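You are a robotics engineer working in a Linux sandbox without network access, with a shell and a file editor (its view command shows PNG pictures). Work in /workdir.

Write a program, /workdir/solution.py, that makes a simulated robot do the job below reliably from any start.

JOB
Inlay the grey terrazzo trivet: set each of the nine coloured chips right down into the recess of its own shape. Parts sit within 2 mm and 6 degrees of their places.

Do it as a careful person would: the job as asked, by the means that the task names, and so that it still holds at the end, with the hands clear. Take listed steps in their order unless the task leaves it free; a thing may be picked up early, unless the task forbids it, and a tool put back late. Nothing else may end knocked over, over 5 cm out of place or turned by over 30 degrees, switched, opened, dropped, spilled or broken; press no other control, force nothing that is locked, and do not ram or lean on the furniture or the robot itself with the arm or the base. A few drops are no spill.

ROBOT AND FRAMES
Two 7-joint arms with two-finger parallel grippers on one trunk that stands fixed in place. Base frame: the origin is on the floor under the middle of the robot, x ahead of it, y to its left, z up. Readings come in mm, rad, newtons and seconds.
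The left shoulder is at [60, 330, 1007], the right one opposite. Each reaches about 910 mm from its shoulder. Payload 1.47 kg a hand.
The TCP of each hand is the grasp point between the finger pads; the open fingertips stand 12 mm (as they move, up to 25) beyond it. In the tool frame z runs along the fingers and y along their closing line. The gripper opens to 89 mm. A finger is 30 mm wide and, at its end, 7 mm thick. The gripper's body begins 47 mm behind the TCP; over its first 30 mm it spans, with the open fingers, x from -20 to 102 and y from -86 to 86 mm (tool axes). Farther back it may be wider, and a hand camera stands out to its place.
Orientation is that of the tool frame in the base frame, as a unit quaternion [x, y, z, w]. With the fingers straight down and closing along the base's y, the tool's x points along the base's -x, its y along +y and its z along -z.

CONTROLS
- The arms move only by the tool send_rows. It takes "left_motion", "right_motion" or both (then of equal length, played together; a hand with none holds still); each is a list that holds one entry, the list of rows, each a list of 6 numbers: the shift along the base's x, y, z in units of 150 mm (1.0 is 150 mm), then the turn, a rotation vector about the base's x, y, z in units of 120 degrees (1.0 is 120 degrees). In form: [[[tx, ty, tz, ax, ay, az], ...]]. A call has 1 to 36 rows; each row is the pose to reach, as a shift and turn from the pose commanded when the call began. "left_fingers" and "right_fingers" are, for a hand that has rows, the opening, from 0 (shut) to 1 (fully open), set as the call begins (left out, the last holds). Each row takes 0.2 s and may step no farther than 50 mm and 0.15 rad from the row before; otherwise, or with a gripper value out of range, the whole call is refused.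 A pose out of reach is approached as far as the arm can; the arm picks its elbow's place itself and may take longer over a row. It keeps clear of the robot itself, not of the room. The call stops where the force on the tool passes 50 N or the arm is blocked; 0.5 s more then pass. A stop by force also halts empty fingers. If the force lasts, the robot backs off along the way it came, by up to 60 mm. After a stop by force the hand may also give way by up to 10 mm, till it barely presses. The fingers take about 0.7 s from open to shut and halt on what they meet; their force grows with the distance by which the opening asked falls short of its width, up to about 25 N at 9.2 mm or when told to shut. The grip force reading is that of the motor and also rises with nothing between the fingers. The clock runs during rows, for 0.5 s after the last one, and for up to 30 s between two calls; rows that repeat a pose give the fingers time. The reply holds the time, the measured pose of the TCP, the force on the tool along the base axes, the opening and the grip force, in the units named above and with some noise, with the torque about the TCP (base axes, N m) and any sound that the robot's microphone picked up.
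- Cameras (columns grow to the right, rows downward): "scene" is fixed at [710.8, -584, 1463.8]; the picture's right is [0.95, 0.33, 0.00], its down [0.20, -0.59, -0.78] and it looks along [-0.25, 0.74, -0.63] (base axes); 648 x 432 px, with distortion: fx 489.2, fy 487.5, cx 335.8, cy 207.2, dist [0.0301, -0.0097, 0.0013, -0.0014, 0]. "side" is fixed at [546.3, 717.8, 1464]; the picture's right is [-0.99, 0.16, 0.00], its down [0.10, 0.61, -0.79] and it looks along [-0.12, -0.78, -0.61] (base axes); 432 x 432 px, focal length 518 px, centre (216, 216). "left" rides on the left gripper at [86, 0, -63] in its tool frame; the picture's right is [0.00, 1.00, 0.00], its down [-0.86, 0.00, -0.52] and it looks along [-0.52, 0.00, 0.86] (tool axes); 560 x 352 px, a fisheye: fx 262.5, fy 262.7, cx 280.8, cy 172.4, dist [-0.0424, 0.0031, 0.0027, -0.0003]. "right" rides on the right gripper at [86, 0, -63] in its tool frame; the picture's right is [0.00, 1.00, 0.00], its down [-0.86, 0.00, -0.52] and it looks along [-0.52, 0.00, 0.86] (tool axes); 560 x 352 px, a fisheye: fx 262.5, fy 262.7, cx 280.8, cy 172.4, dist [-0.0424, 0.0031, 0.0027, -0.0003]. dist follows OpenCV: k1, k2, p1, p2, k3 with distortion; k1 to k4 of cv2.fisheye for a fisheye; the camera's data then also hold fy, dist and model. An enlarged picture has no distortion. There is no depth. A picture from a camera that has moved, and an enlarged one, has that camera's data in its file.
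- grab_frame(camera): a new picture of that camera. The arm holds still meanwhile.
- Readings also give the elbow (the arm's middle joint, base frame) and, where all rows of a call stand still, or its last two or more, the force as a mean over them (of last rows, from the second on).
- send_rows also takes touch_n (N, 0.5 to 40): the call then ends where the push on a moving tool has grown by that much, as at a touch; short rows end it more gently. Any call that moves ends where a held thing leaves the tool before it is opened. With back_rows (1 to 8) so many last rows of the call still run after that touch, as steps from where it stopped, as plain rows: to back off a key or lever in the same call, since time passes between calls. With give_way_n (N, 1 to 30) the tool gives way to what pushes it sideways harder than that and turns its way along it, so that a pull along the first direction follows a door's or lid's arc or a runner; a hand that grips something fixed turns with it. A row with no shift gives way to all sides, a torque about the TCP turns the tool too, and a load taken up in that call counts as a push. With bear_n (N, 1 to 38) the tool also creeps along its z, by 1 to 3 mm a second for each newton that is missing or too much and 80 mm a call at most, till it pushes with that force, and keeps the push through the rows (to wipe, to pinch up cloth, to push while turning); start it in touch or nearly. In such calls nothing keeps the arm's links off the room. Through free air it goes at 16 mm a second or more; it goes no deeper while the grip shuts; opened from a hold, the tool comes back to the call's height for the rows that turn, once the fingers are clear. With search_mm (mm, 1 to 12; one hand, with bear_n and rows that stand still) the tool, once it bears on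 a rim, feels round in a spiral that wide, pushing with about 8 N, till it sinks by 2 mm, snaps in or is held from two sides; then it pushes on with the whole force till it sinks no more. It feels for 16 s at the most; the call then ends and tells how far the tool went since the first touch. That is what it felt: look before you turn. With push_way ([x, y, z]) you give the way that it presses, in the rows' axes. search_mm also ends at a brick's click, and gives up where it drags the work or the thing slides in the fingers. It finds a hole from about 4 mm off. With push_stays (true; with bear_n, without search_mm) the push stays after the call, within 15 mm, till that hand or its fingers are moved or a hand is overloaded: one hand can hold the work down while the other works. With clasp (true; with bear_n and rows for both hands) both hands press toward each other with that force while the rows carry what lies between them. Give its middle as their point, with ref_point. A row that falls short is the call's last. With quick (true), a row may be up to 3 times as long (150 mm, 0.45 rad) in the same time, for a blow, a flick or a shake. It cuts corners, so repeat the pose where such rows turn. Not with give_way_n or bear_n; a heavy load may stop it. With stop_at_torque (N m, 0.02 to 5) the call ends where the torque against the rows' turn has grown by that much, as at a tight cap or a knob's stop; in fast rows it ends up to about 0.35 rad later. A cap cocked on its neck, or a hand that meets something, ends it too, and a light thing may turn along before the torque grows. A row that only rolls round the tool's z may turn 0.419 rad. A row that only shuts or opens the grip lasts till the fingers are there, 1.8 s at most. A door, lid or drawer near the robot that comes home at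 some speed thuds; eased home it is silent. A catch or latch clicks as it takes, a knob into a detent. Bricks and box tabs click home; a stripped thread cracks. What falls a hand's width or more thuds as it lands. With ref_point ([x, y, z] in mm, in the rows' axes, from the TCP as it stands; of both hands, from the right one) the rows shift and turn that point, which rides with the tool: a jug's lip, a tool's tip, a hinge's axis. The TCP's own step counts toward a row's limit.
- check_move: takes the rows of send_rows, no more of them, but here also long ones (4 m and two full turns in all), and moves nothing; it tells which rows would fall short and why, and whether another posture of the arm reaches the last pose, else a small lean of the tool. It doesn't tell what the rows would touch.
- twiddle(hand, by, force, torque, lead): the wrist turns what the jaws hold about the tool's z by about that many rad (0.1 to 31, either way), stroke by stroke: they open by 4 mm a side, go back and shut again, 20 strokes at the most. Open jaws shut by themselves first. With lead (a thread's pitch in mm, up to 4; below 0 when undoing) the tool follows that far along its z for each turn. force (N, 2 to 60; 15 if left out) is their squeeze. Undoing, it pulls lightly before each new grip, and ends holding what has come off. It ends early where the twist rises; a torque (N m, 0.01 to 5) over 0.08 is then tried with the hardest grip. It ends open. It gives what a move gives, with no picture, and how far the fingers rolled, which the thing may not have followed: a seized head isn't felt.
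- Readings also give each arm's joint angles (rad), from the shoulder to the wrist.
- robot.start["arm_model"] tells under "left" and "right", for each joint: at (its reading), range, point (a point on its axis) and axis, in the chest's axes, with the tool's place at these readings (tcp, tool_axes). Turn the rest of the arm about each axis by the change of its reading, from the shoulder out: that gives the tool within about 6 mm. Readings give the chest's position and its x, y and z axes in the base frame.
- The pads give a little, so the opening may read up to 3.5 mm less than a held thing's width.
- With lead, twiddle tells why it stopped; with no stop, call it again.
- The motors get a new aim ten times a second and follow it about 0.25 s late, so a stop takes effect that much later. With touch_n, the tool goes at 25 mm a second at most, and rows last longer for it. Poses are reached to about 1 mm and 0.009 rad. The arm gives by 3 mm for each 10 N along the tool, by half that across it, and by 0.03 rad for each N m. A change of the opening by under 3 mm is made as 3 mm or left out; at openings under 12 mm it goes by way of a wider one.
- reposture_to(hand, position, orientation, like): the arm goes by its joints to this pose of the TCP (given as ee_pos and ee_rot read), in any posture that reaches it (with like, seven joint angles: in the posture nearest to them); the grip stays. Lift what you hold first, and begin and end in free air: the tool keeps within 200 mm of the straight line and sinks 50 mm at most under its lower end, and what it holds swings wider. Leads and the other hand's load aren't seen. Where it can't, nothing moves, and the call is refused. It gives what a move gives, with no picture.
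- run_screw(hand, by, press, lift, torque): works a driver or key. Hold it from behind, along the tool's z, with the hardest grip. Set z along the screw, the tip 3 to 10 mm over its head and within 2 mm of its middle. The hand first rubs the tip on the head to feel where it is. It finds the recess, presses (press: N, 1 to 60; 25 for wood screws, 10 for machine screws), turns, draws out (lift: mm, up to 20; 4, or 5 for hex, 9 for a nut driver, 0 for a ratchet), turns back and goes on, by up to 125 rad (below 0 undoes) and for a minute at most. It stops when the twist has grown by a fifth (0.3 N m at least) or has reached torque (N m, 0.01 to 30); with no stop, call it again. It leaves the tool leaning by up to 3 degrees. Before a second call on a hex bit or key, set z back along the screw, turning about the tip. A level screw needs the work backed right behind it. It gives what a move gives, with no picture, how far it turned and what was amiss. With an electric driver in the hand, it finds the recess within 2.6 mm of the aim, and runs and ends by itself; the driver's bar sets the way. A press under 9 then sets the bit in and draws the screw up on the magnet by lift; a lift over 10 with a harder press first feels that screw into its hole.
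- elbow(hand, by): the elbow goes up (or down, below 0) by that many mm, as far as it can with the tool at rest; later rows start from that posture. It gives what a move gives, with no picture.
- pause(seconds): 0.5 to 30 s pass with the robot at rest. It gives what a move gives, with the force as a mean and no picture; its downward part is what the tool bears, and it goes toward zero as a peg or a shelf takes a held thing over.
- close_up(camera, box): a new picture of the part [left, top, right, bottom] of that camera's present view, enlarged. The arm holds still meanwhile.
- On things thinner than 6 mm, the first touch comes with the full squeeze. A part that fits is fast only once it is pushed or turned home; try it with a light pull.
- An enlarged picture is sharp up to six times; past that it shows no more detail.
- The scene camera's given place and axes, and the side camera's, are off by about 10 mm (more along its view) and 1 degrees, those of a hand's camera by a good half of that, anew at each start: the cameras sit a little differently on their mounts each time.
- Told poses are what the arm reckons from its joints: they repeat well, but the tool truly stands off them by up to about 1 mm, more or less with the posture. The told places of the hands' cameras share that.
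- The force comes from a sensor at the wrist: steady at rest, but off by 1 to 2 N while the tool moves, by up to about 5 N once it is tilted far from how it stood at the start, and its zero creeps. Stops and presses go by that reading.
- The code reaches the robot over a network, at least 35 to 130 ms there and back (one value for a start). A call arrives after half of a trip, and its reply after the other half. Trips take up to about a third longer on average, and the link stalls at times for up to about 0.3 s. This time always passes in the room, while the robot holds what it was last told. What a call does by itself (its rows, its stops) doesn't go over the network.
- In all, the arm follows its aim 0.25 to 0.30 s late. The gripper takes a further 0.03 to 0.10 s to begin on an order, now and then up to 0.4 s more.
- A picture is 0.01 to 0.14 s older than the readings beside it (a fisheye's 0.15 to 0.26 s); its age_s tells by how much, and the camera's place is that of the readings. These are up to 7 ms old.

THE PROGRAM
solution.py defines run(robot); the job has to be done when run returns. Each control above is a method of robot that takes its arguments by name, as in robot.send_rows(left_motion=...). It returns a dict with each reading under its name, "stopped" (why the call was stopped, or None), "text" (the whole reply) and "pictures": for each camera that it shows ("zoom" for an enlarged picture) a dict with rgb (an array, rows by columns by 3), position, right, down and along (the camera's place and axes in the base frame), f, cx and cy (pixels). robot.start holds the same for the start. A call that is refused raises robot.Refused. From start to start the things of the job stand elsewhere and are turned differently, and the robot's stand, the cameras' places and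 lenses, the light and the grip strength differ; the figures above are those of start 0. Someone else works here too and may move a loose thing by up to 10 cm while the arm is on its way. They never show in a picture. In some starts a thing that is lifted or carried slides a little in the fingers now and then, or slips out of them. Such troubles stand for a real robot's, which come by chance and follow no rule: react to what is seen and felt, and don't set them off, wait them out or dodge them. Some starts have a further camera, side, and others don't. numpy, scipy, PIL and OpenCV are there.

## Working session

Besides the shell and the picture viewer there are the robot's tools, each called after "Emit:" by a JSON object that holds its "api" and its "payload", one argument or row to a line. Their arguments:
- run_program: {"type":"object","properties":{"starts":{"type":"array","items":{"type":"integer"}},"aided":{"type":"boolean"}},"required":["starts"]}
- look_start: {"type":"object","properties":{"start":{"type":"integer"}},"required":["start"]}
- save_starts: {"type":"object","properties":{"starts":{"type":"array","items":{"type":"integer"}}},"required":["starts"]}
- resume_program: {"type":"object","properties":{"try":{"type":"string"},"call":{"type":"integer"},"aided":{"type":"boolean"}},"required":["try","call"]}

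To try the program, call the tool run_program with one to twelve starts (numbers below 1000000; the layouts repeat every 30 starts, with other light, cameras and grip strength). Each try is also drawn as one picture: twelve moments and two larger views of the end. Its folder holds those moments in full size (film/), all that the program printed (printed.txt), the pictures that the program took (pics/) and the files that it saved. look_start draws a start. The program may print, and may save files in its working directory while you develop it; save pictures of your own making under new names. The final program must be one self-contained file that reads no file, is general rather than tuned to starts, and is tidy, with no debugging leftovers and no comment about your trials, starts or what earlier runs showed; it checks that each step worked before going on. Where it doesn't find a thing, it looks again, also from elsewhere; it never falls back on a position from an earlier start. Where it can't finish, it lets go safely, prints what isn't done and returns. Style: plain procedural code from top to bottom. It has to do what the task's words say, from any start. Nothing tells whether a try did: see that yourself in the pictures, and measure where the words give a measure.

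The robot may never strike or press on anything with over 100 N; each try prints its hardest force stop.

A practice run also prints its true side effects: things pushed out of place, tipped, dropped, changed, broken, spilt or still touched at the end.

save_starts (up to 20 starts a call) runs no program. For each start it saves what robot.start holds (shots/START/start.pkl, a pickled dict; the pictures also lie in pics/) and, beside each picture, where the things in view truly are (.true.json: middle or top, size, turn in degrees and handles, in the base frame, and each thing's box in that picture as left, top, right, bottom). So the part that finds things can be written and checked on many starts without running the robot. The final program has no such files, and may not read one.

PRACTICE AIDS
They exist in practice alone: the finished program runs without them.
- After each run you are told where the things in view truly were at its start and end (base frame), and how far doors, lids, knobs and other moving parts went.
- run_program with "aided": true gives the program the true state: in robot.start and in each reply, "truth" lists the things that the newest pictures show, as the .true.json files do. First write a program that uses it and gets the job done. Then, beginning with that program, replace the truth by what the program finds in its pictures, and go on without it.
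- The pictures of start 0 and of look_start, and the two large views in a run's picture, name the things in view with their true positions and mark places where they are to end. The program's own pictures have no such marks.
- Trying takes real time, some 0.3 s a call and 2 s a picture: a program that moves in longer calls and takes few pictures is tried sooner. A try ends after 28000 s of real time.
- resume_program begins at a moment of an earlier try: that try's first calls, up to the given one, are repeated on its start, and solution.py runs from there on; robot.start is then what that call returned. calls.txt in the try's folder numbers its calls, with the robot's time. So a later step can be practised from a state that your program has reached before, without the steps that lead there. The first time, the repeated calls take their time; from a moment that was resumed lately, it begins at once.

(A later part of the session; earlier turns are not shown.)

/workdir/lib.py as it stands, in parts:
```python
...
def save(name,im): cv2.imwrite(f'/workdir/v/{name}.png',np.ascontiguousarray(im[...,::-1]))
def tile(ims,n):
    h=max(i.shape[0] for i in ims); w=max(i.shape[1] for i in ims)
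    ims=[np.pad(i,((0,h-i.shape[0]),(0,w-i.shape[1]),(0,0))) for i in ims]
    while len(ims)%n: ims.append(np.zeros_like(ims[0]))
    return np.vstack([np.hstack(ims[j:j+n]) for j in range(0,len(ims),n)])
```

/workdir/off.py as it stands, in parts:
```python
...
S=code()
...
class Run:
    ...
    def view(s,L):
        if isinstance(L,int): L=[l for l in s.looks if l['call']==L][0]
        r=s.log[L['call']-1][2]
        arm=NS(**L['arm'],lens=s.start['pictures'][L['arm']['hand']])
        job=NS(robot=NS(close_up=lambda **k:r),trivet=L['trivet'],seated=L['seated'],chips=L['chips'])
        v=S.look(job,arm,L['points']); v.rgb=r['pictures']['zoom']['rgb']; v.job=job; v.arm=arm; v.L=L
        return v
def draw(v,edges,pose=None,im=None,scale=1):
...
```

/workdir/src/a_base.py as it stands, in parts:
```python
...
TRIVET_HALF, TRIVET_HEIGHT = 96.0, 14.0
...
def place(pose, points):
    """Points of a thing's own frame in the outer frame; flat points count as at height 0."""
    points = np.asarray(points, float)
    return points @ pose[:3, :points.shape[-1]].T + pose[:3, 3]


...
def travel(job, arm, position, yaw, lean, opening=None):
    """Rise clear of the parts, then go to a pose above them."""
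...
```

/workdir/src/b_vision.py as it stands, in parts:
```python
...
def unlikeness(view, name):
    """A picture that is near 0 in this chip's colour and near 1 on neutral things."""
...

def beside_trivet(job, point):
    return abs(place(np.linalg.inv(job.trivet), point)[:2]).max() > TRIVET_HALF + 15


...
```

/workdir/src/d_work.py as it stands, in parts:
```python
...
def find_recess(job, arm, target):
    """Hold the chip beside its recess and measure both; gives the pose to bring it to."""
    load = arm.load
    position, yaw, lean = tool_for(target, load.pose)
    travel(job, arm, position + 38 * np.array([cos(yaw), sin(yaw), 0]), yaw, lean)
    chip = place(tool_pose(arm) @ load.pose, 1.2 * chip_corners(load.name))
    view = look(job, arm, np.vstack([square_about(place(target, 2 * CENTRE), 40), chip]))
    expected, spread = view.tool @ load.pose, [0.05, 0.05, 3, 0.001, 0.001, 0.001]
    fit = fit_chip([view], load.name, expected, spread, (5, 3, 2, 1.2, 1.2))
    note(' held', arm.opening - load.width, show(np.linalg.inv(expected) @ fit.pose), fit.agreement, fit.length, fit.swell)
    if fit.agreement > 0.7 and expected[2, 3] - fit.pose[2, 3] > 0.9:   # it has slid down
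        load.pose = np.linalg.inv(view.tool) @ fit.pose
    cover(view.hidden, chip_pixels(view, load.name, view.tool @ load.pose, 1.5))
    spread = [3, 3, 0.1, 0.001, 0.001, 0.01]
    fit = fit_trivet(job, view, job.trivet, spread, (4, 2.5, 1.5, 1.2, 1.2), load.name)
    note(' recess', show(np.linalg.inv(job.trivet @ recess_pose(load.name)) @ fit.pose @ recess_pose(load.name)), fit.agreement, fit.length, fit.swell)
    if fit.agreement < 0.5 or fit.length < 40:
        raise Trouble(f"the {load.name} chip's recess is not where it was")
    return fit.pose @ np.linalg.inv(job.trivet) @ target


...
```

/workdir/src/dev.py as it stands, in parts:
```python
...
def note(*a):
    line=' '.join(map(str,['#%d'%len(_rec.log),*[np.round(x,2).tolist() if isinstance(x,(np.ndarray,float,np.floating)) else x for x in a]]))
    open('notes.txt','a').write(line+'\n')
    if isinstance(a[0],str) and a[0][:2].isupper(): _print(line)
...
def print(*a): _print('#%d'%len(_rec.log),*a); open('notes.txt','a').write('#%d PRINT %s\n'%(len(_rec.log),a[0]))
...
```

Emit:
{"api": "run_program", "payload": {
  "starts": [33,36,38,40,42,43,44,45,46,47,48,49]
}}

```text
start 33: the program ran to its end; ended at 346 s after 195 calls; force stops 0; side effects: none; picture: runs/014_start33/film.png
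truly, at the start (base frame, mm): grey terrazzo trivet middle [613.0, 16.0, 857.0], turned -93.0 degrees; red chip middle [528.0, -129.0, 858.0], turned -118.0 degrees; yellow chip middle [620.0, 169.0, 858.0], turned 138.0 degrees; teal chip middle [517.0, 262.0, 858.0], turned 95.0 degrees; purple chip middle [600.0, -269.0, 858.0], turned -72.0 degrees; orange chip middle [704.0, -161.0, 858.0], turned -93.0 degrees; green chip middle [545.0, 165.0, 858.0], turned -150.0 degrees; blue chip middle [515.0, -215.0, 858.0], turned 134.0 degrees; pink chip middle [577.0, 259.0, 858.0], turned 129.0 degrees; black chip middle [633.0, -168.0, 858.0], turned 91.0 degrees
truly, at the end (base frame, mm): grey terrazzo trivet middle [613.0, 16.0, 857.0], turned -93.0 degrees; red chip middle [680.0, 78.0, 866.0], turned -73.0 degrees; yellow chip middle [677.0, 15.0, 866.0], turned 22.0 degrees; teal chip middle [671.0, -48.0, 866.0], turned 48.0 degrees; purple chip middle [616.0, 76.0, 866.0], turned -27.0 degrees; orange chip middle [614.0, 15.0, 866.0], turned -108.0 degrees; green chip middle [611.0, -45.0, 866.0], turned -43.0 degrees; blue chip middle [557.0, 81.0, 866.0], turned 67.0 degrees; pink chip middle [555.0, 23.0, 866.0], turned 107.0 degrees; black chip middle [548.0, -41.0, 866.0], turned 7.0 degrees
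truly, parts that move: spray bottle trigger turns from 0 (shut) to 20 (open) degrees: -0 at the start, -0 to -0 on the way, -0 at the end
#195 All nine chips are set in.
calls 195 cpu 12 wall 584 clock 346.4

start 36: the program ran to its end; ended at 464 s after 268 calls; force stops 0; side effects: none; picture: runs/014_start36/film.png
truly, at the start (base frame, mm): grey terrazzo trivet middle [645.0, 88.0, 857.0], turned -95.0 degrees; red chip middle [558.0, -77.0, 858.0], turned 170.0 degrees; yellow chip middle [717.0, 231.0, 858.0], turned -5.0 degrees; teal chip middle [617.0, 387.0, 858.0], turned 75.0 degrees; purple chip middle [687.0, -146.0, 858.0], turned -92.0 degrees; orange chip middle [745.0, -66.0, 858.0], turned -70.0 degrees; green chip middle [600.0, 286.0, 858.0], turned 12.0 degrees; blue chip middle [617.0, -161.0, 858.0], turned 19.0 degrees; pink chip middle [702.0, 387.0, 858.0], turned -43.0 degrees; black chip middle [668.0, -75.0, 858.0], turned 8.0 degrees
truly, at the end (base frame, mm): grey terrazzo trivet middle [645.0, 88.0, 857.0], turned -95.0 degrees; red chip middle [714.0, 149.0, 866.0], turned -75.0 degrees; yellow chip middle [709.0, 86.0, 866.0], turned 20.0 degrees; teal chip middle [701.0, 23.0, 866.0], turned 46.0 degrees; purple chip middle [650.0, 148.0, 866.0], turned -30.0 degrees; orange chip middle [644.0, 87.0, 866.0], turned -110.0 degrees; green chip middle [640.0, 27.0, 866.0], turned -45.0 degrees; blue chip middle [591.0, 154.0, 866.0], turned 65.0 degrees; pink chip middle [586.0, 97.0, 866.0], turned 105.0 degrees; black chip middle [578.0, 33.0, 866.0], turned 5.0 degrees
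truly, parts that move: spray bottle trigger turns from 0 (shut) to 20 (open) degrees: -0 at the start, -0 to -0 on the way, -0 at the end
#54 STOP stopped in row 9 (left hand): the held thing left the tool; the commanded pose is now the measured one []
#54 Looking again: the red chip slipped out of the fingers.
#76 STUDY red [593.25, -31.12, 865.86] [591.33, -39.12, 866.75, 174.73, 0.06, -1.73] 0 1.73 0.89 0.93 450.0
#129 TAMP orange 0.32 8.0
#207 STOP stopped in row 4 (left hand): the held thing left the tool; the commanded pose is now the measured one []
#207 Looking again: the teal chip slipped out of the fingers.
#227 STUDY teal [611.25, 379.88, 867.03] [612.05, 384.76, 867.55, -108.04, 1.79, 0.38] 0 1.83 0.52 0.9 396.0
#268 All nine chips are set in.
calls 268 cpu 22 wall 754 clock 464.2

start 38: the program ran to its end; ended at 389 s after 211 calls; force stops 0; side effects: none; picture: runs/014_start38/film.png
truly, at the start (base frame, mm): grey terrazzo trivet middle [664.0, 104.0, 857.0], turned -91.0 degrees; red chip middle [595.0, -37.0, 858.0], turned 3.0 degrees; yellow chip middle [727.0, 280.0, 858.0], turned -126.0 degrees; teal chip middle [630.0, 387.0, 858.0], turned -126.0 degrees; purple chip middle [722.0, -119.0, 858.0], turned -92.0 degrees; orange chip middle [757.0, -46.0, 858.0], turned 136.0 degrees; green chip middle [557.0, 246.0, 858.0], turned 9.0 degrees; blue chip middle [591.0, -97.0, 858.0], turned 127.0 degrees; pink chip middle [630.0, 276.0, 858.0], turned 0.0 degrees; black chip middle [674.0, -49.0, 858.0], turned 86.0 degrees
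truly, at the end (base frame, mm): grey terrazzo trivet middle [665.0, 104.0, 857.0], turned -91.0 degrees; red chip middle [729.0, 168.0, 866.0], turned -71.0 degrees; yellow chip middle [728.0, 104.0, 866.0], turned 24.0 degrees; teal chip middle [724.0, 41.0, 866.0], turned -131.0 degrees; purple chip middle [666.0, 164.0, 866.0], turned -26.0 degrees; orange chip middle [665.0, 101.0, 866.0], turned -107.0 degrees; green chip middle [664.0, 42.0, 866.0], turned -41.0 degrees; blue chip middle [607.0, 167.0, 866.0], turned 69.0 degrees; pink chip middle [606.0, 110.0, 866.0], turned 109.0 degrees; black chip middle [601.0, 44.0, 866.0], turned 8.0 degrees
#211 All nine chips are set in.
calls 211 cpu 13 wall 670 clock 389.2

start 40: the program ran to its end; ended at 394 s after 206 calls; force stops 0; side effects: none; picture: runs/014_start40/film.png
truly, at the start (base frame, mm): grey terrazzo trivet middle [618.0, 67.0, 857.0], turned -90.0 degrees; red chip middle [515.0, -91.0, 858.0], turned 94.0 degrees; yellow chip middle [587.0, 208.0, 858.0], turned 30.0 degrees; teal chip middle [647.0, 221.0, 858.0], turned -81.0 degrees; purple chip middle [680.0, -194.0, 858.0], turned 175.0 degrees; orange chip middle [719.0, -127.0, 858.0], turned -82.0 degrees; green chip middle [506.0, 221.0, 858.0], turned -79.0 degrees; blue chip middle [548.0, -215.0, 858.0], turned -156.0 degrees; pink chip middle [641.0, 295.0, 858.0], turned 84.0 degrees; black chip middle [596.0, -97.0, 858.0], turned -173.0 degrees
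truly, at the end (base frame, mm): grey terrazzo trivet middle [618.0, 67.0, 857.0], turned -90.0 degrees; red chip middle [682.0, 133.0, 866.0], turned -70.0 degrees; yellow chip middle [683.0, 69.0, 866.0], turned 25.0 degrees; teal chip middle [680.0, 6.0, 866.0], turned -130.0 degrees; purple chip middle [618.0, 126.0, 866.0], turned -25.0 degrees; orange chip middle [618.0, 65.0, 866.0], turned -105.0 degrees; green chip middle [619.0, 5.0, 866.0], turned -40.0 degrees; blue chip middle [559.0, 128.0, 866.0], turned 71.0 degrees; pink chip middle [560.0, 70.0, 866.0], turned 111.0 degrees; black chip middle [556.0, 6.0, 866.0], turned 10.0 degrees
truly, parts that move: spray bottle trigger turns from 0 (shut) to 20 (open) degrees: -0 at the start, -0 to -0 on the way, -0 at the end
#206 All nine chips are set in.
calls 206 cpu 12 wall 657 clock 393.7

start 42: the program ran to its end; ended at 547 s after 297 calls; force stops 0; side effects: none; picture: runs/014_start42/film.png
truly, at the start (base frame, mm): grey terrazzo trivet middle [654.0, -5.0, 857.0], turned -91.0 degrees; red chip middle [611.0, -139.0, 858.0], turned 11.0 degrees; yellow chip middle [726.0, 157.0, 858.0], turned -60.0 degrees; teal chip middle [672.0, 282.0, 858.0], turned 84.0 degrees; purple chip middle [712.0, -272.0, 858.0], turned -24.0 degrees; orange chip middle [751.0, -151.0, 858.0], turned 19.0 degrees; green chip middle [573.0, 188.0, 858.0], turned -77.0 degrees; blue chip middle [618.0, -220.0, 858.0], turned 174.0 degrees; pink chip middle [659.0, 179.0, 858.0], turned -19.0 degrees; black chip middle [678.0, -142.0, 858.0], turned -145.0 degrees
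truly, at the end (base frame, mm): grey terrazzo trivet middle [655.0, -5.0, 857.0], turned -91.0 degrees; red chip middle [719.0, 60.0, 866.0], turned -71.0 degrees; yellow chip middle [719.0, -4.0, 866.0], turned 24.0 degrees; teal chip middle [714.0, -66.0, 866.0], turned 49.0 degrees; purple chip middle [656.0, 56.0, 866.0], turned -26.0 degrees; orange chip middle [655.0, -6.0, 866.0], turned -106.0 degrees; green chip middle [654.0, -67.0, 866.0], turned -41.0 degrees; blue chip middle [596.0, 57.0, 866.0], turned 69.0 degrees; pink chip middle [596.0, 1.0, 866.0], turned 108.0 degrees; black chip middle [592.0, -64.0, 866.0], turned 9.0 degrees
truly, parts that move: spray bottle trigger turns from 0 (shut) to 20 (open) degrees: -0 at the start, -0 to -0 on the way, -0 at the end
#125 Looking again: the blue chip is not where it was.
#144 STUDY blue [667.64, -274.09, 866.01] [655.49, -271.03, 866.08, -171.01, -0.46, 0.25] 0 0.53 0.07 0.83 390.0
#152 STOP stopped in row 5 (right hand): the held thing left the tool; the commanded pose is now the measured one []
#152 Looking again: the purple chip slipped out of the fingers.
#172 STUDY purple [687.64, -210.09, 866.01] [691.04, -217.79, 866.06, -12.96, 0.36, 1.44] 0 1.49 0.06 0.74 348.0
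#179 STUDY blue [667.64, -274.09, 866.01] [655.51, -271.02, 866.26, -171.2, -0.88, -1.21] 0 1.5 0.25 0.82 388.0
#256 TAMP black -0.29 0.0
#297 All nine chips are set in.
calls 297 cpu 26 wall 835 clock 546.7

start 43: the program ran to its end; ended at 565 s after 298 calls; force stops 0; side effects: none; picture: runs/014_start43/film.png
truly, at the start (base frame, mm): grey terrazzo trivet middle [593.0, -40.0, 857.0], turned -91.0 degrees; red chip middle [503.0, -216.0, 858.0], turned -151.0 degrees; yellow chip middle [606.0, 111.0, 858.0], turned -168.0 degrees; teal chip middle [603.0, 209.0, 858.0], turned -78.0 degrees; purple chip middle [715.0, -309.0, 858.0], turned 37.0 degrees; orange chip middle [708.0, -188.0, 858.0], turned -59.0 degrees; green chip middle [513.0, 110.0, 858.0], turned 170.0 degrees; blue chip middle [603.0, -287.0, 858.0], turned -38.0 degrees; pink chip middle [686.0, 160.0, 858.0], turned -170.0 degrees; black chip middle [612.0, -198.0, 858.0], turned 143.0 degrees
truly, at the end (base frame, mm): grey terrazzo trivet middle [593.0, -40.0, 857.0], turned -91.0 degrees; red chip middle [657.0, 25.0, 866.0], turned -71.0 degrees; yellow chip middle [657.0, -38.0, 866.0], turned 24.0 degrees; teal chip middle [653.0, -101.0, 866.0], turned -131.0 degrees; purple chip middle [594.0, 20.0, 866.0], turned -26.0 degrees; orange chip middle [593.0, -42.0, 866.0], turned -106.0 degrees; green chip middle [592.0, -101.0, 866.0], turned -41.0 degrees; blue chip middle [535.0, 24.0, 866.0], turned 69.0 degrees; pink chip middle [535.0, -33.0, 866.0], turned 109.0 degrees; black chip middle [530.0, -98.0, 866.0], turned 9.0 degrees
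truly, parts that move: spray bottle trigger turns from 0 (shut) to 20 (open) degrees: -0 at the start, -0 to -0 on the way, -0 at the end
#160 STOP stopped in row 5 (right hand): the held thing left the tool; the commanded pose is now the measured one []
#160 Looking again: the green chip slipped out of the fingers.
#180 STUDY green [521.18, 122.34, 865.94] [517.98, 123.79, 866.27, 166.3, 0.84, -1.51] 0 1.73 0.34 0.89 404.0
#189 STUDY black [615.18, -209.66, 866.23] [611.63, -197.69, 866.18, 143.38, -0.03, -0.04] 0 0.05 -0.05 0.85 392.0
#197 STOP stopped in row 5 (right hand): the held thing left the tool; the commanded pose is now the measured one []
#197 Looking again: the green chip slipped out of the fingers.
#221 STUDY green [525.18, 122.34, 865.94] [520.73, 123.74, 866.5, 152.87, 0.36, 0.69] 0 0.78 0.56 0.94 434.0
#230 STUDY black [615.18, -209.66, 866.23] [611.8, -197.91, 866.36, 143.21, -0.22, -0.78] 0 0.81 0.12 0.85 392.0
#256 TAMP black -0.21 0.0
#298 All nine chips are set in.
calls 298 cpu 30 wall 833 clock 564.5

start 44: the program ran to its end; ended at 410 s after 222 calls; force stops 0; side effects: none; picture: runs/014_start44/film.png
truly, at the start (base frame, mm): grey terrazzo trivet middle [649.0, -42.0, 857.0], turned -92.0 degrees; red chip middle [556.0, -183.0, 858.0], turned 98.0 degrees; yellow chip middle [723.0, 146.0, 858.0], turned -94.0 degrees; teal chip middle [598.0, 199.0, 858.0], turned 37.0 degrees; purple chip middle [664.0, -303.0, 858.0], turned 9.0 degrees; orange chip middle [750.0, -236.0, 858.0], turned -80.0 degrees; green chip middle [594.0, 129.0, 858.0], turned -134.0 degrees; blue chip middle [560.0, -271.0, 858.0], turned 122.0 degrees; pink chip middle [668.0, 231.0, 858.0], turned 9.0 degrees; black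 chip middle [643.0, -201.0, 858.0], turned 172.0 degrees
truly, at the end (base frame, mm): grey terrazzo trivet middle [649.0, -42.0, 857.0], turned -92.0 degrees; red chip middle [716.0, 21.0, 866.0], turned -72.0 degrees; yellow chip middle [713.0, -42.0, 866.0], turned 23.0 degrees; teal chip middle [708.0, -106.0, 866.0], turned 48.0 degrees; purple chip middle [652.0, 18.0, 866.0], turned -27.0 degrees; orange chip middle [650.0, -44.0, 866.0], turned -107.0 degrees; green chip middle [647.0, -104.0, 866.0], turned -42.0 degrees; blue chip middle [592.0, 21.0, 866.0], turned 68.0 degrees; pink chip middle [590.0, -36.0, 866.0], turned 108.0 degrees; black chip middle [585.0, -100.0, 866.0], turned 8.0 degrees
truly, parts that move: spray bottle trigger turns from 0 (shut) to 20 (open) degrees: -0 at the start, -0 to -0 on the way, -0 at the end
#222 All nine chips are set in.
calls 222 cpu 14 wall 705 clock 409.9

start 45: the program ran to its end; ended at 389 s after 205 calls; force stops 0; side effects: none; picture: runs/014_start45/film.png
truly, at the start (base frame, mm): grey terrazzo trivet middle [642.0, 11.0, 857.0], turned -87.0 degrees; red chip middle [612.0, -134.0, 858.0], turned 31.0 degrees; yellow chip middle [706.0, 158.0, 858.0], turned -159.0 degrees; teal chip middle [638.0, 259.0, 858.0], turned -18.0 degrees; purple chip middle [744.0, -236.0, 858.0], turned 172.0 degrees; orange chip middle [769.0, -172.0, 858.0], turned -86.0 degrees; green chip middle [605.0, 193.0, 858.0], turned 102.0 degrees; blue chip middle [675.0, -241.0, 858.0], turned 176.0 degrees; pink chip middle [701.0, 284.0, 858.0], turned -87.0 degrees; black chip middle [673.0, -159.0, 858.0], turned 74.0 degrees
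truly, at the end (base frame, mm): grey terrazzo trivet middle [642.0, 11.0, 857.0], turned -87.0 degrees; red chip middle [702.0, 80.0, 866.0], turned -67.0 degrees; yellow chip middle [705.0, 16.0, 866.0], turned 28.0 degrees; teal chip middle [706.0, -47.0, 866.0], turned -127.0 degrees; purple chip middle [638.0, 71.0, 866.0], turned -22.0 degrees; orange chip middle [642.0, 10.0, 866.0], turned -102.0 degrees; green chip middle [646.0, -51.0, 866.0], turned -37.0 degrees; blue chip middle [580.0, 69.0, 866.0], turned 73.0 degrees; pink chip middle [583.0, 12.0, 866.0], turned 113.0 degrees; black chip middle [582.0, -52.0, 866.0], turned 13.0 degrees
truly, parts that move: stirrer power key slides from 0 (shut) to 2 (open) mm: -0 at the start, -0 to -0 on the way, -0 at the end
#205 All nine chips are set in.
calls 205 cpu 12 wall 667 clock 388.6

start 46: the program ran to its end; ended at 422 s after 223 calls; force stops 0; side effects: none; picture: runs/014_start46/film.png
truly, at the start (base frame, mm): grey terrazzo trivet middle [645.0, 1.0, 857.0], turned -94.0 degrees; red chip middle [566.0, -145.0, 858.0], turned -127.0 degrees; yellow chip middle [731.0, 152.0, 858.0], turned -114.0 degrees; teal chip middle [653.0, 235.0, 858.0], turned 0.0 degrees; purple chip middle [731.0, -247.0, 858.0], turned -27.0 degrees; orange chip middle [763.0, -149.0, 858.0], turned 119.0 degrees; green chip middle [649.0, 187.0, 858.0], turned 159.0 degrees; blue chip middle [612.0, -224.0, 858.0], turned -42.0 degrees; pink chip middle [723.0, 234.0, 858.0], turned -10.0 degrees; black chip middle [667.0, -141.0, 858.0], turned 93.0 degrees
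truly, at the end (base frame, mm): grey terrazzo trivet middle [645.0, 1.0, 857.0], turned -94.0 degrees; red chip middle [713.0, 62.0, 866.0], turned -73.0 degrees; yellow chip middle [709.0, -1.0, 866.0], turned 21.0 degrees; teal chip middle [703.0, -64.0, 866.0], turned -133.0 degrees; purple chip middle [648.0, 61.0, 866.0], turned -29.0 degrees; orange chip middle [645.0, -1.0, 866.0], turned -108.0 degrees; green chip middle [642.0, -61.0, 866.0], turned -43.0 degrees; blue chip middle [590.0, 65.0, 866.0], turned 67.0 degrees; pink chip middle [587.0, 9.0, 866.0], turned 106.0 degrees; black chip middle [579.0, -56.0, 866.0], turned 7.0 degrees
truly, parts that move: spray bottle trigger turns from 0 (shut) to 20 (open) degrees: -0 at the start, -0 to -0 on the way, -0 at the end
#223 All nine chips are set in.
calls 223 cpu 12 wall 663 clock 421.6

start 47: the program ran to its end; ended at 435 s after 244 calls; force stops 0; side effects: none; picture: runs/014_start47/film.png
truly, at the start (base frame, mm): grey terrazzo trivet middle [690.0, -37.0, 857.0], turned -87.0 degrees; red chip middle [616.0, -200.0, 858.0], turned -121.0 degrees; yellow chip middle [726.0, 110.0, 858.0], turned 80.0 degrees; teal chip middle [625.0, 218.0, 858.0], turned -93.0 degrees; purple chip middle [729.0, -300.0, 858.0], turned 2.0 degrees; orange chip middle [804.0, -179.0, 858.0], turned 142.0 degrees; green chip middle [650.0, 124.0, 858.0], turned 11.0 degrees; blue chip middle [615.0, -261.0, 858.0], turned 0.0 degrees; pink chip middle [731.0, 212.0, 858.0], turned -174.0 degrees; black chip middle [730.0, -214.0, 858.0], turned 81.0 degrees
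truly, at the end (base frame, mm): grey terrazzo trivet middle [691.0, -37.0, 857.0], turned -87.0 degrees; red chip middle [751.0, 32.0, 866.0], turned -67.0 degrees; yellow chip middle [754.0, -31.0, 866.0], turned 27.0 degrees; teal chip middle [755.0, -95.0, 866.0], turned -127.0 degrees; purple chip middle [687.0, 23.0, 866.0], turned -22.0 degrees; orange chip middle [691.0, -39.0, 866.0], turned -102.0 degrees; green chip middle [694.0, -98.0, 866.0], turned -37.0 degrees; blue chip middle [629.0, 22.0, 866.0], turned 72.0 degrees; pink chip middle [631.0, -36.0, 866.0], turned 113.0 degrees; black chip middle [631.0, -101.0, 866.0], turned 12.0 degrees
truly, parts that move: spray bottle trigger turns from 0 (shut) to 20 (open) degrees: -0 at the start, -0 to -0 on the way, -0 at the end
#53 STOP stopped in row 5 (left hand): the held thing left the tool; the commanded pose is now the measured one []
#53 Looking again: the pink chip slipped out of the fingers.
#75 STUDY pink [625.46, -32.65, 865.58] [630.87, -37.1, 875.95, 112.94, 1.94, -12.87] 0 13.01 6.3 0.55 276.0
#80 TAMP pink 0.04 0.0
#187 STOP stopped in row 5 (right hand): the held thing left the tool; the commanded pose is now the measured one []
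#187 Looking again: the yellow chip slipped out of the fingers.
#206 STUDY yellow [731.46, 96.35, 865.75] [726.02, 100.19, 866.06, 94.04, -0.06, 0.42] 0 0.43 0.31 0.87 404.0
#244 All nine chips are set in.
calls 244 cpu 26 wall 709 clock 434.9

start 48: the program ran to its end; ended at 394 s after 210 calls; force stops 0; side effects: none; picture: runs/014_start48/film.png
truly, at the start (base frame, mm): grey terrazzo trivet middle [610.0, 100.0, 857.0], turned -90.0 degrees; red chip middle [521.0, -55.0, 858.0], turned -62.0 degrees; yellow chip middle [684.0, 264.0, 858.0], turned 22.0 degrees; teal chip middle [519.0, 368.0, 858.0], turned 19.0 degrees; purple chip middle [704.0, -140.0, 858.0], turned 56.0 degrees; orange chip middle [714.0, -55.0, 858.0], turned 135.0 degrees; green chip middle [532.0, 266.0, 858.0], turned -163.0 degrees; blue chip middle [573.0, -117.0, 858.0], turned -17.0 degrees; pink chip middle [611.0, 313.0, 858.0], turned -134.0 degrees; black chip middle [643.0, -54.0, 858.0], turned -19.0 degrees; yellow coaster middle [790.0, 350.0, 855.0], turned -90.0 degrees
truly, at the end (base frame, mm): grey terrazzo trivet middle [610.0, 100.0, 857.0], turned -90.0 degrees; red chip middle [674.0, 166.0, 866.0], turned -70.0 degrees; yellow chip middle [674.0, 103.0, 866.0], turned 26.0 degrees; teal chip middle [671.0, 39.0, 866.0], turned -130.0 degrees; purple chip middle [609.0, 160.0, 866.0], turned -25.0 degrees; orange chip middle [610.0, 98.0, 866.0], turned -105.0 degrees; green chip middle [611.0, 38.0, 866.0], turned -40.0 degrees; blue chip middle [551.0, 162.0, 866.0], turned 70.0 degrees; pink chip middle [551.0, 104.0, 866.0], turned 111.0 degrees; black chip middle [548.0, 39.0, 866.0], turned 10.0 degrees
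truly, parts that move: stirrer power key slides from 0 (shut) to 2 (open) mm: -0 at the start, -0 to -0 on the way, -0 at the end
#201 TAMP purple 0.32 0.0
#210 All nine chips are set in.
calls 210 cpu 12 wall 639 clock 394.2

start 49: the program ran to its end; ended at 532 s after 281 calls; force stops 0; side effects: none; picture: runs/014_start49/film.png
truly, at the start (base frame, mm): grey terrazzo trivet middle [641.0, -57.0, 857.0], turned -93.0 degrees; red chip middle [571.0, -204.0, 858.0], turned -138.0 degrees; yellow chip middle [648.0, 145.0, 858.0], turned -100.0 degrees; teal chip middle [572.0, 210.0, 858.0], turned -171.0 degrees; purple chip middle [706.0, -290.0, 858.0], turned 10.0 degrees; orange chip middle [725.0, -213.0, 858.0], turned -86.0 degrees; green chip middle [577.0, 135.0, 858.0], turned 65.0 degrees; blue chip middle [633.0, -302.0, 858.0], turned -12.0 degrees; pink chip middle [649.0, 211.0, 858.0], turned 28.0 degrees; black chip middle [775.0, -189.0, 858.0], turned 77.0 degrees
truly, at the end (base frame, mm): grey terrazzo trivet middle [641.0, -57.0, 857.0], turned -93.0 degrees; red chip middle [709.0, 5.0, 866.0], turned -73.0 degrees; yellow chip middle [705.0, -59.0, 866.0], turned 22.0 degrees; teal chip middle [698.0, -122.0, 866.0], turned -133.0 degrees; purple chip middle [644.0, 3.0, 866.0], turned -29.0 degrees; orange chip middle [641.0, -59.0, 866.0], turned -108.0 degrees; green chip middle [638.0, -118.0, 866.0], turned -44.0 degrees; blue chip middle [586.0, 8.0, 866.0], turned 66.0 degrees; pink chip middle [582.0, -49.0, 866.0], turned 107.0 degrees; black chip middle [576.0, -114.0, 866.0], turned 7.0 degrees
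truly, parts that move: spray bottle trigger turns from 0 (shut) to 20 (open) degrees: -0 at the start, -0 to -0 on the way, -0 at the end
#165 STOP stopped in row 5 (right hand): the held thing left the tool; the commanded pose is now the measured one []
#165 Looking again: the red chip slipped out of the fingers.
#185 STUDY red [564.69, -194.93, 866.18] [558.27, -191.79, 866.19, -163.43, 0.53, 0.24] 0 0.58 0.01 0.91 424.0
#209 Looking again: the yellow chip does not lie right in the fingers.
#232 STUDY yellow [642.69, 147.07, 865.88] [647.86, 144.01, 866.06, -100.05, -0.42, 0.11] 0 0.44 0.17 0.93 440.0
#257 STUDY yellow [593.75, 152.84, 865.88] [593.53, 152.06, 866.22, 19.98, -0.7, 1.33] 0 1.51 0.34 0.93 432.0
#281 All nine chips are set in.
calls 281 cpu 24 wall 799 clock 531.8
```

```bash
cd /workdir; grep -v -E "search|cork|trivet" runs/014_start49/notes.txt | cut -c1-170 | sed -n '/#203/,/#262/p'; ls runs/014_start49; for k in hover grip held recess seated; do echo $k; cat runs/014_*/notes.txt | grep " $k " | python3 -c "
import sys,re,numpy as np
a=[[float(x) for x in l.split(']')[1].split()[:2]] for l in sys.stdin if ']' in l and 'PRINT' not in l and 'STOP' not in l]
a=np.array(a); print(len(a), np.sort(a[:,0])[:14], np.sort(a[:,1])[:10])"; done; cat runs/014_*/notes.txt | grep " grip " | awk '{print $3}' | sort -n | uniq -c
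```

```text
#203  seated red [0.81, 1.07, 0.01, 0.02, -0.01, 0.0] 0.78 122.0
#203 yellow left True 26.0 [79.83, 26.0] [704.44, -58.76, 873.88, 21.92, 0.0, 0.0]
#205  hover [-1.35, 0.15, -0.0, 0.03, -0.01, -0.01] 0.92 154.0
#206   lower 14 [0.21, -0.11, 13.68, 0.17, 0.27, 0.12] -0.9
#207   lower 0 [-0.08, 0.35, -0.02, 0.17, 0.27, 0.12] -1.0
#209  grip 0.0 [-0.95, 0.38, -0.0, 0.05, 0.0, -0.0] 0.0 0.0 -0.5
#209 PRINT Looking again: the yellow chip does not lie right in the fingers.
#214 reposture left [-0.35, -0.38, -0.01, 2.04, -0.0, 1.48, -0.52]
#232 STUDY yellow [642.69, 147.07, 865.88] [647.86, 144.01, 866.06, -100.05, -0.42, 0.11] 0 0.44 0.17 0.93 440.0
#232 yellow left False 55.59 [-100.05, -0.0] [593.75, 152.84, 865.88, 19.95, 0.0, 0.0]
#234  hover [0.11, 0.06, 0.0, -0.2, 0.01, -0.0] 1.0 166.0
#235   lower 14 [0.01, -0.18, 13.62, 0.28, -0.17, 0.02] -0.3
#236   lower 0 [-0.36, -0.35, 0.72, 0.28, -0.17, 0.02] -0.5
#238  grip 0.0 [-0.18, -0.14, -0.0, -0.22, 0.0, -0.01] 1.0 72.0 -0.17
#242   lower 9 [0.32, 0.12, 8.89, 0.14, 0.14, -0.18] -0.7
#243   lower -3 [-0.15, 0.51, 3.0, 0.14, 0.03, -0.2] 0.0
#244   lower -3 [-0.12, 0.39, 2.99, 0.14, 0.14, -0.18] 0.2
#245   lower -8 [0.09, 0.1, 2.99, 0.14, 0.14, -0.18] 0.1
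#251 reposture left [-0.35, -0.38, -0.01, 2.04, -0.0, 1.48, -0.52]
#257 STUDY yellow [593.75, 152.84, 865.88] [593.53, 152.06, 866.22, 19.98, -0.7, 1.33] 0 1.51 0.34 0.93 432.0
#259 yellow right True 28.0 [-160.01, 8.0] [704.44, -58.76, 874.18, 21.92, 0.0, 0.0]
#261  hover [0.15, 0.85, -0.0, -0.3, -0.0, 0.0] 0.96 160.0
#262   lower 14 [0.25, 0.09, 13.78, -0.07, -0.14, -0.02] 0.0
calls.txt
film
film.png
log.pkl
notes.txt
pics
printed.txt
solution.py
hover
125 [0.   0.74 0.78 0.82 0.84 0.86 0.89 0.9  0.91 0.92 0.93 0.93 0.95 0.95] [  0. 122. 128. 136. 138. 140. 146. 150. 150. 154.]
grip
124 [0.   0.68 0.76 0.78 0.78 0.8  0.81 0.81 0.82 0.84 0.88 0.88 0.88 0.88] [ 0. 50. 50. 56. 56. 58. 58. 58. 58. 60.]
held
108 [0.56 0.56 0.65 0.75 0.77 0.8  0.8  0.8  0.81 0.81 0.81 0.82 0.84 0.84] [48. 48. 54. 56. 56. 56. 56. 58. 58. 58.]
recess
108 [0.75 0.77 0.77 0.78 0.79 0.79 0.81 0.81 0.82 0.83 0.83 0.83 0.83 0.84] [110. 112. 112. 114. 116. 116. 116. 118. 120. 120.]
seated
107 [0.16 0.45 0.5  0.58 0.59 0.59 0.62 0.62 0.65 0.69 0.7  0.71 0.72 0.72] [ 26.  68.  72.  92.  92.  92.  96. 100. 102. 106.]
      1 -0.25
      7 -0.2
      1 -0.15
      1 -0.12
     21 -0.1
      1 -0.07
      1 -0.02
      1 -0.01
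      5 -0.0
     58 0.0
      2 0.02
      1 0.06
      1 0.09
     22 0.1
      1 0.2
```

```bash
cd /workdir; cat > t8.py <<'E'
from off import *
import sys
R=Run(14,49)
for i in range(238,249):
    n,k,r=R.log[i]
    print(i+1,n,{x:(y if 'motion' not in x else (len(y[0]),np.round(np.array(y[0][-1][:3])*150,1))) for x,y in k.items()},r.get('left_ee_pos'),r.get('left_grip_width'),r.get('left_force'),r.get('stopped'))
print(R.log[242][2]['text'])
ims=[]
for c in (205,209,238):
    v=R.view(c); ims+= [cv2.resize(v.rgb,(560,440))]
v=R.view(209); u=S.unlikeness(v,'yellow'); ims+=[cv2.resize(draw(v,[],im=u),(560,440)),cv2.resize(draw(v,[],im=v.hidden.astype(float)),(560,440))]
save('a',tile(ims,3))
E
python3 t8.py
```

```text
239 send_rows {'left_motion': (5, array([ 0. ,  0. , 33.6]))} [648.5, 147.0, 915.3] 34.0 [-0.2, 0.1, -0.8] None
240 send_rows {'left_motion': (18, array([-29.6,   2.6,  -0.1]))} [618.4, 149.5, 915.2] 34.0 [-0.1, 0.0, -0.7] None
241 send_rows {'left_motion': (19, array([-27.8,   2.4,  -0.1]))} [591.2, 151.8, 915.0] 34.0 [0.0, 0.0, -0.8] None
242 send_rows {'touch_n': 5, 'left_motion': (7, array([ -0.2,   0.1, -23.9]))} [591.3, 152.1, 891.0] 34.0 [-0.2, 0.3, -0.7] None
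243 send_rows {'touch_n': 3, 'left_motion': (14, array([ -0.3,  -0.2, -11.9]))} [590.7, 152.3, 885.1] 34.0 [0.4, 0.1, 0.0] stopped in row 9 (left hand): the force on the tool changed by as much as was asked; the commanded pose now lies on the row's line, as far along as the tool got
244 send_rows {'touch_n': 3, 'left_motion': (9, array([ 0.3, -0.4, -6. ]))} [590.8, 152.2, 885.1] 34.0 [-0.1, 0.2, 0.2] stopped in row 4 (left hand): the force on the tool changed by as much as was asked; the commanded pose now lies on the row's line, as far along as the tool got
245 send_rows {'touch_n': 3, 'left_motion': (14, array([  0.2,  -0.3, -11. ]))} [591.1, 152.0, 885.1] 34.0 [-0.1, 0.1, 0.1] stopped in row 4 (left hand): the force on the tool changed by as much as was asked; the commanded pose now lies on the row's line, as far along as the tool got
246 send_rows {'left_motion': (5, array([0., 0., 0.])), 'left_fingers': 0.46378456163052456} [590.8, 151.0, 884.9] 40.8 [-0.3, 0.2, -0.5] None
247 send_rows {'left_motion': (5, array([ 0. ,  0. , 33.9]))} [590.2, 151.5, 918.2] 40.8 [-0.5, 0.2, -0.9] None
248 send_rows {'left_motion': (7, array([  0. ,   0. , 118.2]))} [590.0, 151.1, 1036.6] 40.8 [0.0, 0.2, -0.5] None
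249 send_rows {'left_motion': (18, array([-156. ,  252.3,   49.2]))} [434.2, 404.0, 1086.2] 40.8 [-0.4, -0.2, -0.5] None
clock: 457.7
left_ee_pos: [590.7, 152.3, 885.1]
left_ee_rot: [-0.173, 0.985, 0.0, 0.003]
left_force: [0.4, 0.1, 0.0]
left_wrist_torque: [-0.04, -0.04, 0.02]
left_grip_width: 34.0
left_gripper_force: 27.7
left_joint angles: [-0.374, 0.515, 0.822, 1.778, -0.435, 1.035, -2.183]
left_elbow: [237.0, 357.9, 1244.8]
right_ee_pos: [399.7, -460.1, 1097.0]
right_ee_rot: [0.997, 0.079, 0.001, 0.0]
right_force: [-0.2, -0.1, -0.4]
right_wrist_torque: [0.04, -0.03, 0.0]
right_grip_width: 88.8
right_gripper_force: 0.0
right_joint angles: [-0.497, -0.386, 0.103, 2.047, 0.04, 1.477, -0.564]
right_elbow: [8.1, -296.0, 1298.1]
left joints allow a turn about the tool's z of: [1.222, -5.585]
chest position: [0.1, -0.1, 1007.1]
chest axes: [[1.0, 0.0, 0.0], [0.0, 1.0, 0.0], [0.0, 0.0, 1.0]]
stopped in row 9 (left hand): the force on the tool changed by as much as was asked; the commanded pose now lies on the row's line, as far along as the tool got
```

View /workdir/v/a.png

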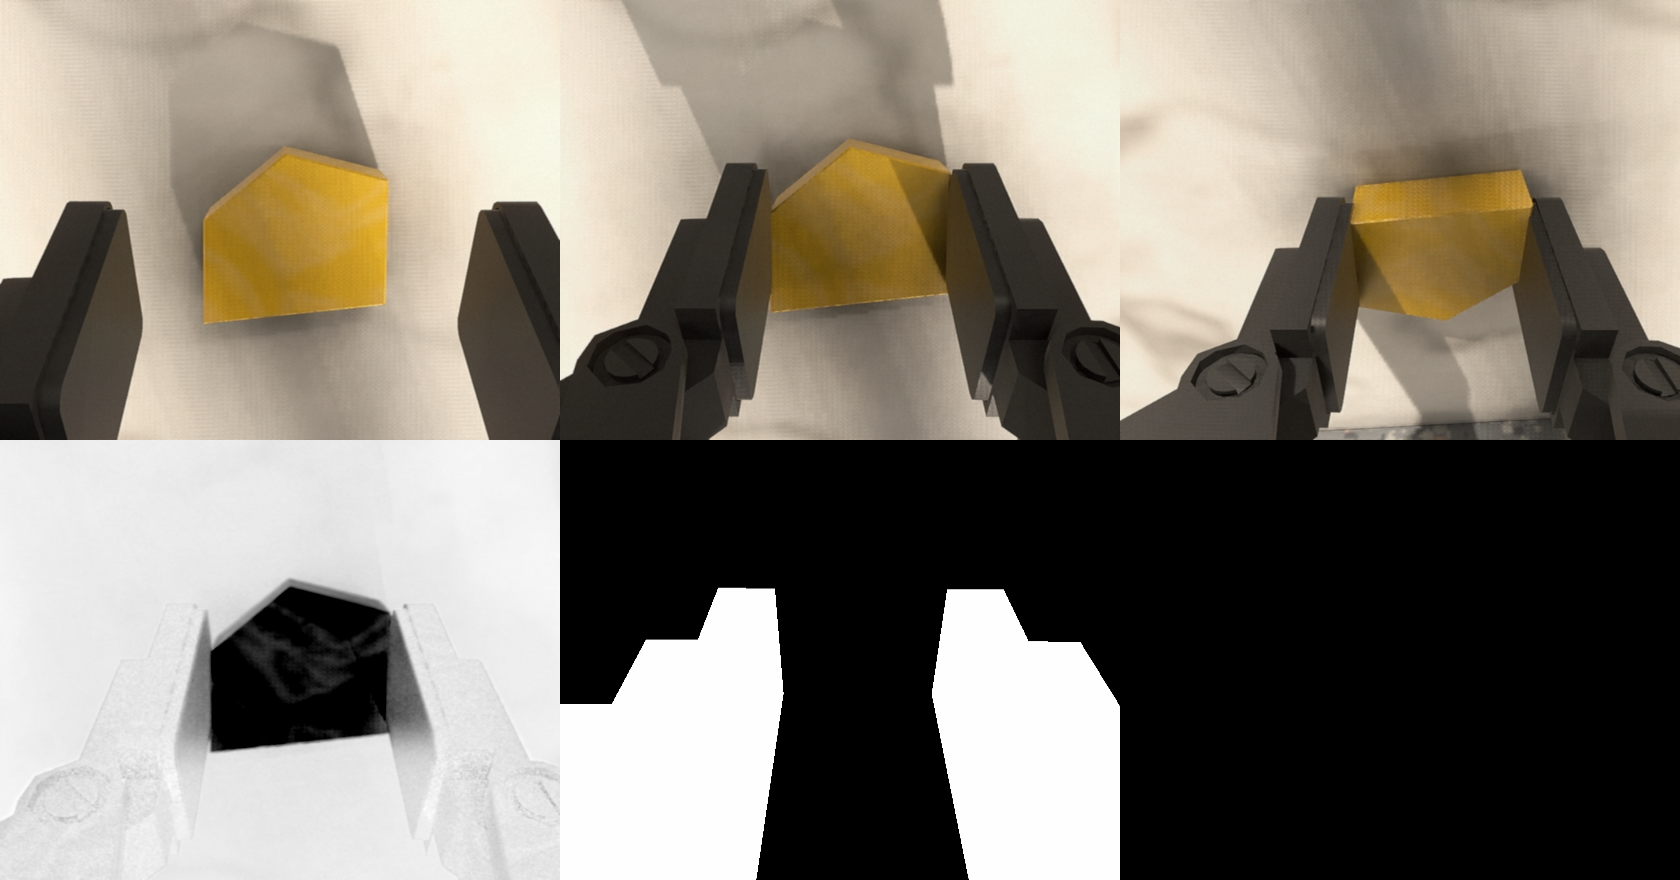

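```bash
cd /workdir; cat > t10.py <<'E'
from off import *
import glob,sys
for d in sorted(sum([glob.glob(f'runs/{n}_*') for n in sys.argv[1:]],[])):
    try: R=Run(d)
    except Exception as e: print(d,e); continue
    grips=[L['call'] for L in R.looks if L['by'][0]=='pick']
    for i,(n,k,r) in enumerate(R.log):
        if 'held thing' in (r.get('stopped') or ''):
            g=max(c for c in grips if c<=i); hand='left' if 'left_motion' in k else 'right'
            r0=R.log[g-2][2]; T=[L for L in R.looks if L['call']==g][0]['trivet']
            rows=len(k[hand+'_motion'][0])
            print(d,i+1,'calls since grip',i+1-g,r['stopped'][:18],'of',rows,'t %.1f'%(r['clock']-r0['clock']),'dist',np.round(np.array(r[hand+'_ee_pos'])-r0[hand+'_ee_pos']),'rel trivet',np.round(np.array(r[hand+'_ee_pos'])-T[:3,3]),'touch' if 'touch_n' in k else '')
E
python3 t10.py 012 014; sed -n 1,400p runs/014_start33/calls.txt | sed -n 38,56p | cut -c1-150
```

```text
runs/012_start1 170 calls since grip 2 stopped in row 6 ( of 18 t 3.7 dist [-42.  83.  33.] rel trivet [  45. -171.   54.] 
runs/012_start1 204 calls since grip 1 stopped in row 5 ( of 5 t 1.5 dist [ 0.  1. 32.] rel trivet [  60. -206.   51.] 
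runs/012_start2 63 calls since grip 2 stopped in row 12  of 12 t 4.7 dist [134. 248.  33.] rel trivet [ 51. 103.  53.] 
runs/012_start2 164 calls since grip 5 stopped in row 4 ( of 4 t 9.8 dist [-99. 223.  34.] rel trivet [ 1.  4. 52.] 
runs/012_start2 259 calls since grip 2 stopped in row 7 ( of 10 t 3.9 dist [ 16. 197.  32.] rel trivet [ 8. -1. 50.] 
runs/012_start7 170 calls since grip 2 stopped in row 12  of 18 t 4.5 dist [-26. -79.  33.] rel trivet [-37. 145.  50.] 
runs/012_start7 199 calls since grip 2 stopped in row 16  of 20 t 5.2 dist [-32. -95.  33.] rel trivet [-66.  57.  50.] 
runs/014_start36 54 calls since grip 2 stopped in row 9 ( of 19 t 4.0 dist [78. 90. 32.] rel trivet [ -9. -75.  50.] 
runs/014_start36 207 calls since grip 1 stopped in row 4 ( of 5 t 1.2 dist [-0.  0. 33.] rel trivet [-28. 299.  53.] 
runs/014_start42 152 calls since grip 2 stopped in row 5 ( of 14 t 3.2 dist [-32. 121.  33.] rel trivet [  23. -143.   52.] 
runs/014_start43 160 calls since grip 1 stopped in row 5 ( of 5 t 1.6 dist [-0.  1. 33.] rel trivet [-80. 149.  52.] 
runs/014_start43 197 calls since grip 1 stopped in row 5 ( of 5 t 1.4 dist [-0.  0. 33.] rel trivet [-74. 161.  51.] 
runs/014_start47 53 calls since grip 6 stopped in row 5 ( of 5 t 9.5 dist [ -98. -245.   23.] rel trivet [-59.   2.  40.] touch
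runs/014_start47 187 calls since grip 1 stopped in row 5 ( of 5 t 1.5 dist [ 0. -0. 33.] rel trivet [ 36. 138.  54.] 
runs/014_start49 165 calls since grip 1 stopped in row 5 ( of 5 t 1.8 dist [ 1.  0. 33.] rel trivet [ -71. -139.   53.] 
38 81.6 s send_rows
39 81.7 s close_up
40 86.7 s send_rows
41 86.8 s close_up
42 88.8 s send_rows
43 91.1 s send_rows
44 92.9 s send_rows
45 92.9 s close_up
46 94.5 s send_rows
47 97.5 s send_rows
48 97.6 s close_up
49 99.1 s send_rows
50 100.7 s send_rows
51 102.3 s send_rows
52 105.3 s send_rows
53 107.5 s send_rows
54 109.1 s send_rows
55 109.1 s close_up
56 111.2 s send_rows
```

```bash
cd /workdir; python3 - <<'E'
def sub(f,a,b):
    s=open(f).read(); assert s.count(a)==1,(f,a,s.count(a)); open(f,'w').write(s.replace(a,b))
sub('src/b_vision.py','''def beside_trivet(job, point):
    return abs(place(np.linalg.inv(job.trivet), point)[:2]).max() > TRIVET_HALF + 15
''','''def beside_trivet(job, point, margin=15):
    return abs(place(np.linalg.inv(job.trivet), point)[:2]).max() > TRIVET_HALF + margin
''')
sub('src/d_work.py','''    travel(job, arm, position + 38 * np.array([cos(yaw), sin(yaw), 0]), yaw, lean)
''','''    # The chip stays well over the trivet, where a slip would not send it tumbling off the bench.
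    for shift in np.outer((38, 28, 18), [cos(yaw), sin(yaw), 0]):
        if not beside_trivet(job, target[:3, 3] + shift, -14):
            break
    travel(job, arm, position + shift, yaw, lean)
''')
sub('src/d_work.py',"    note(' recess', ","    note(' recess', round(np.linalg.norm(shift)), ")
E
./build.sh
```

```text
(no output)
```

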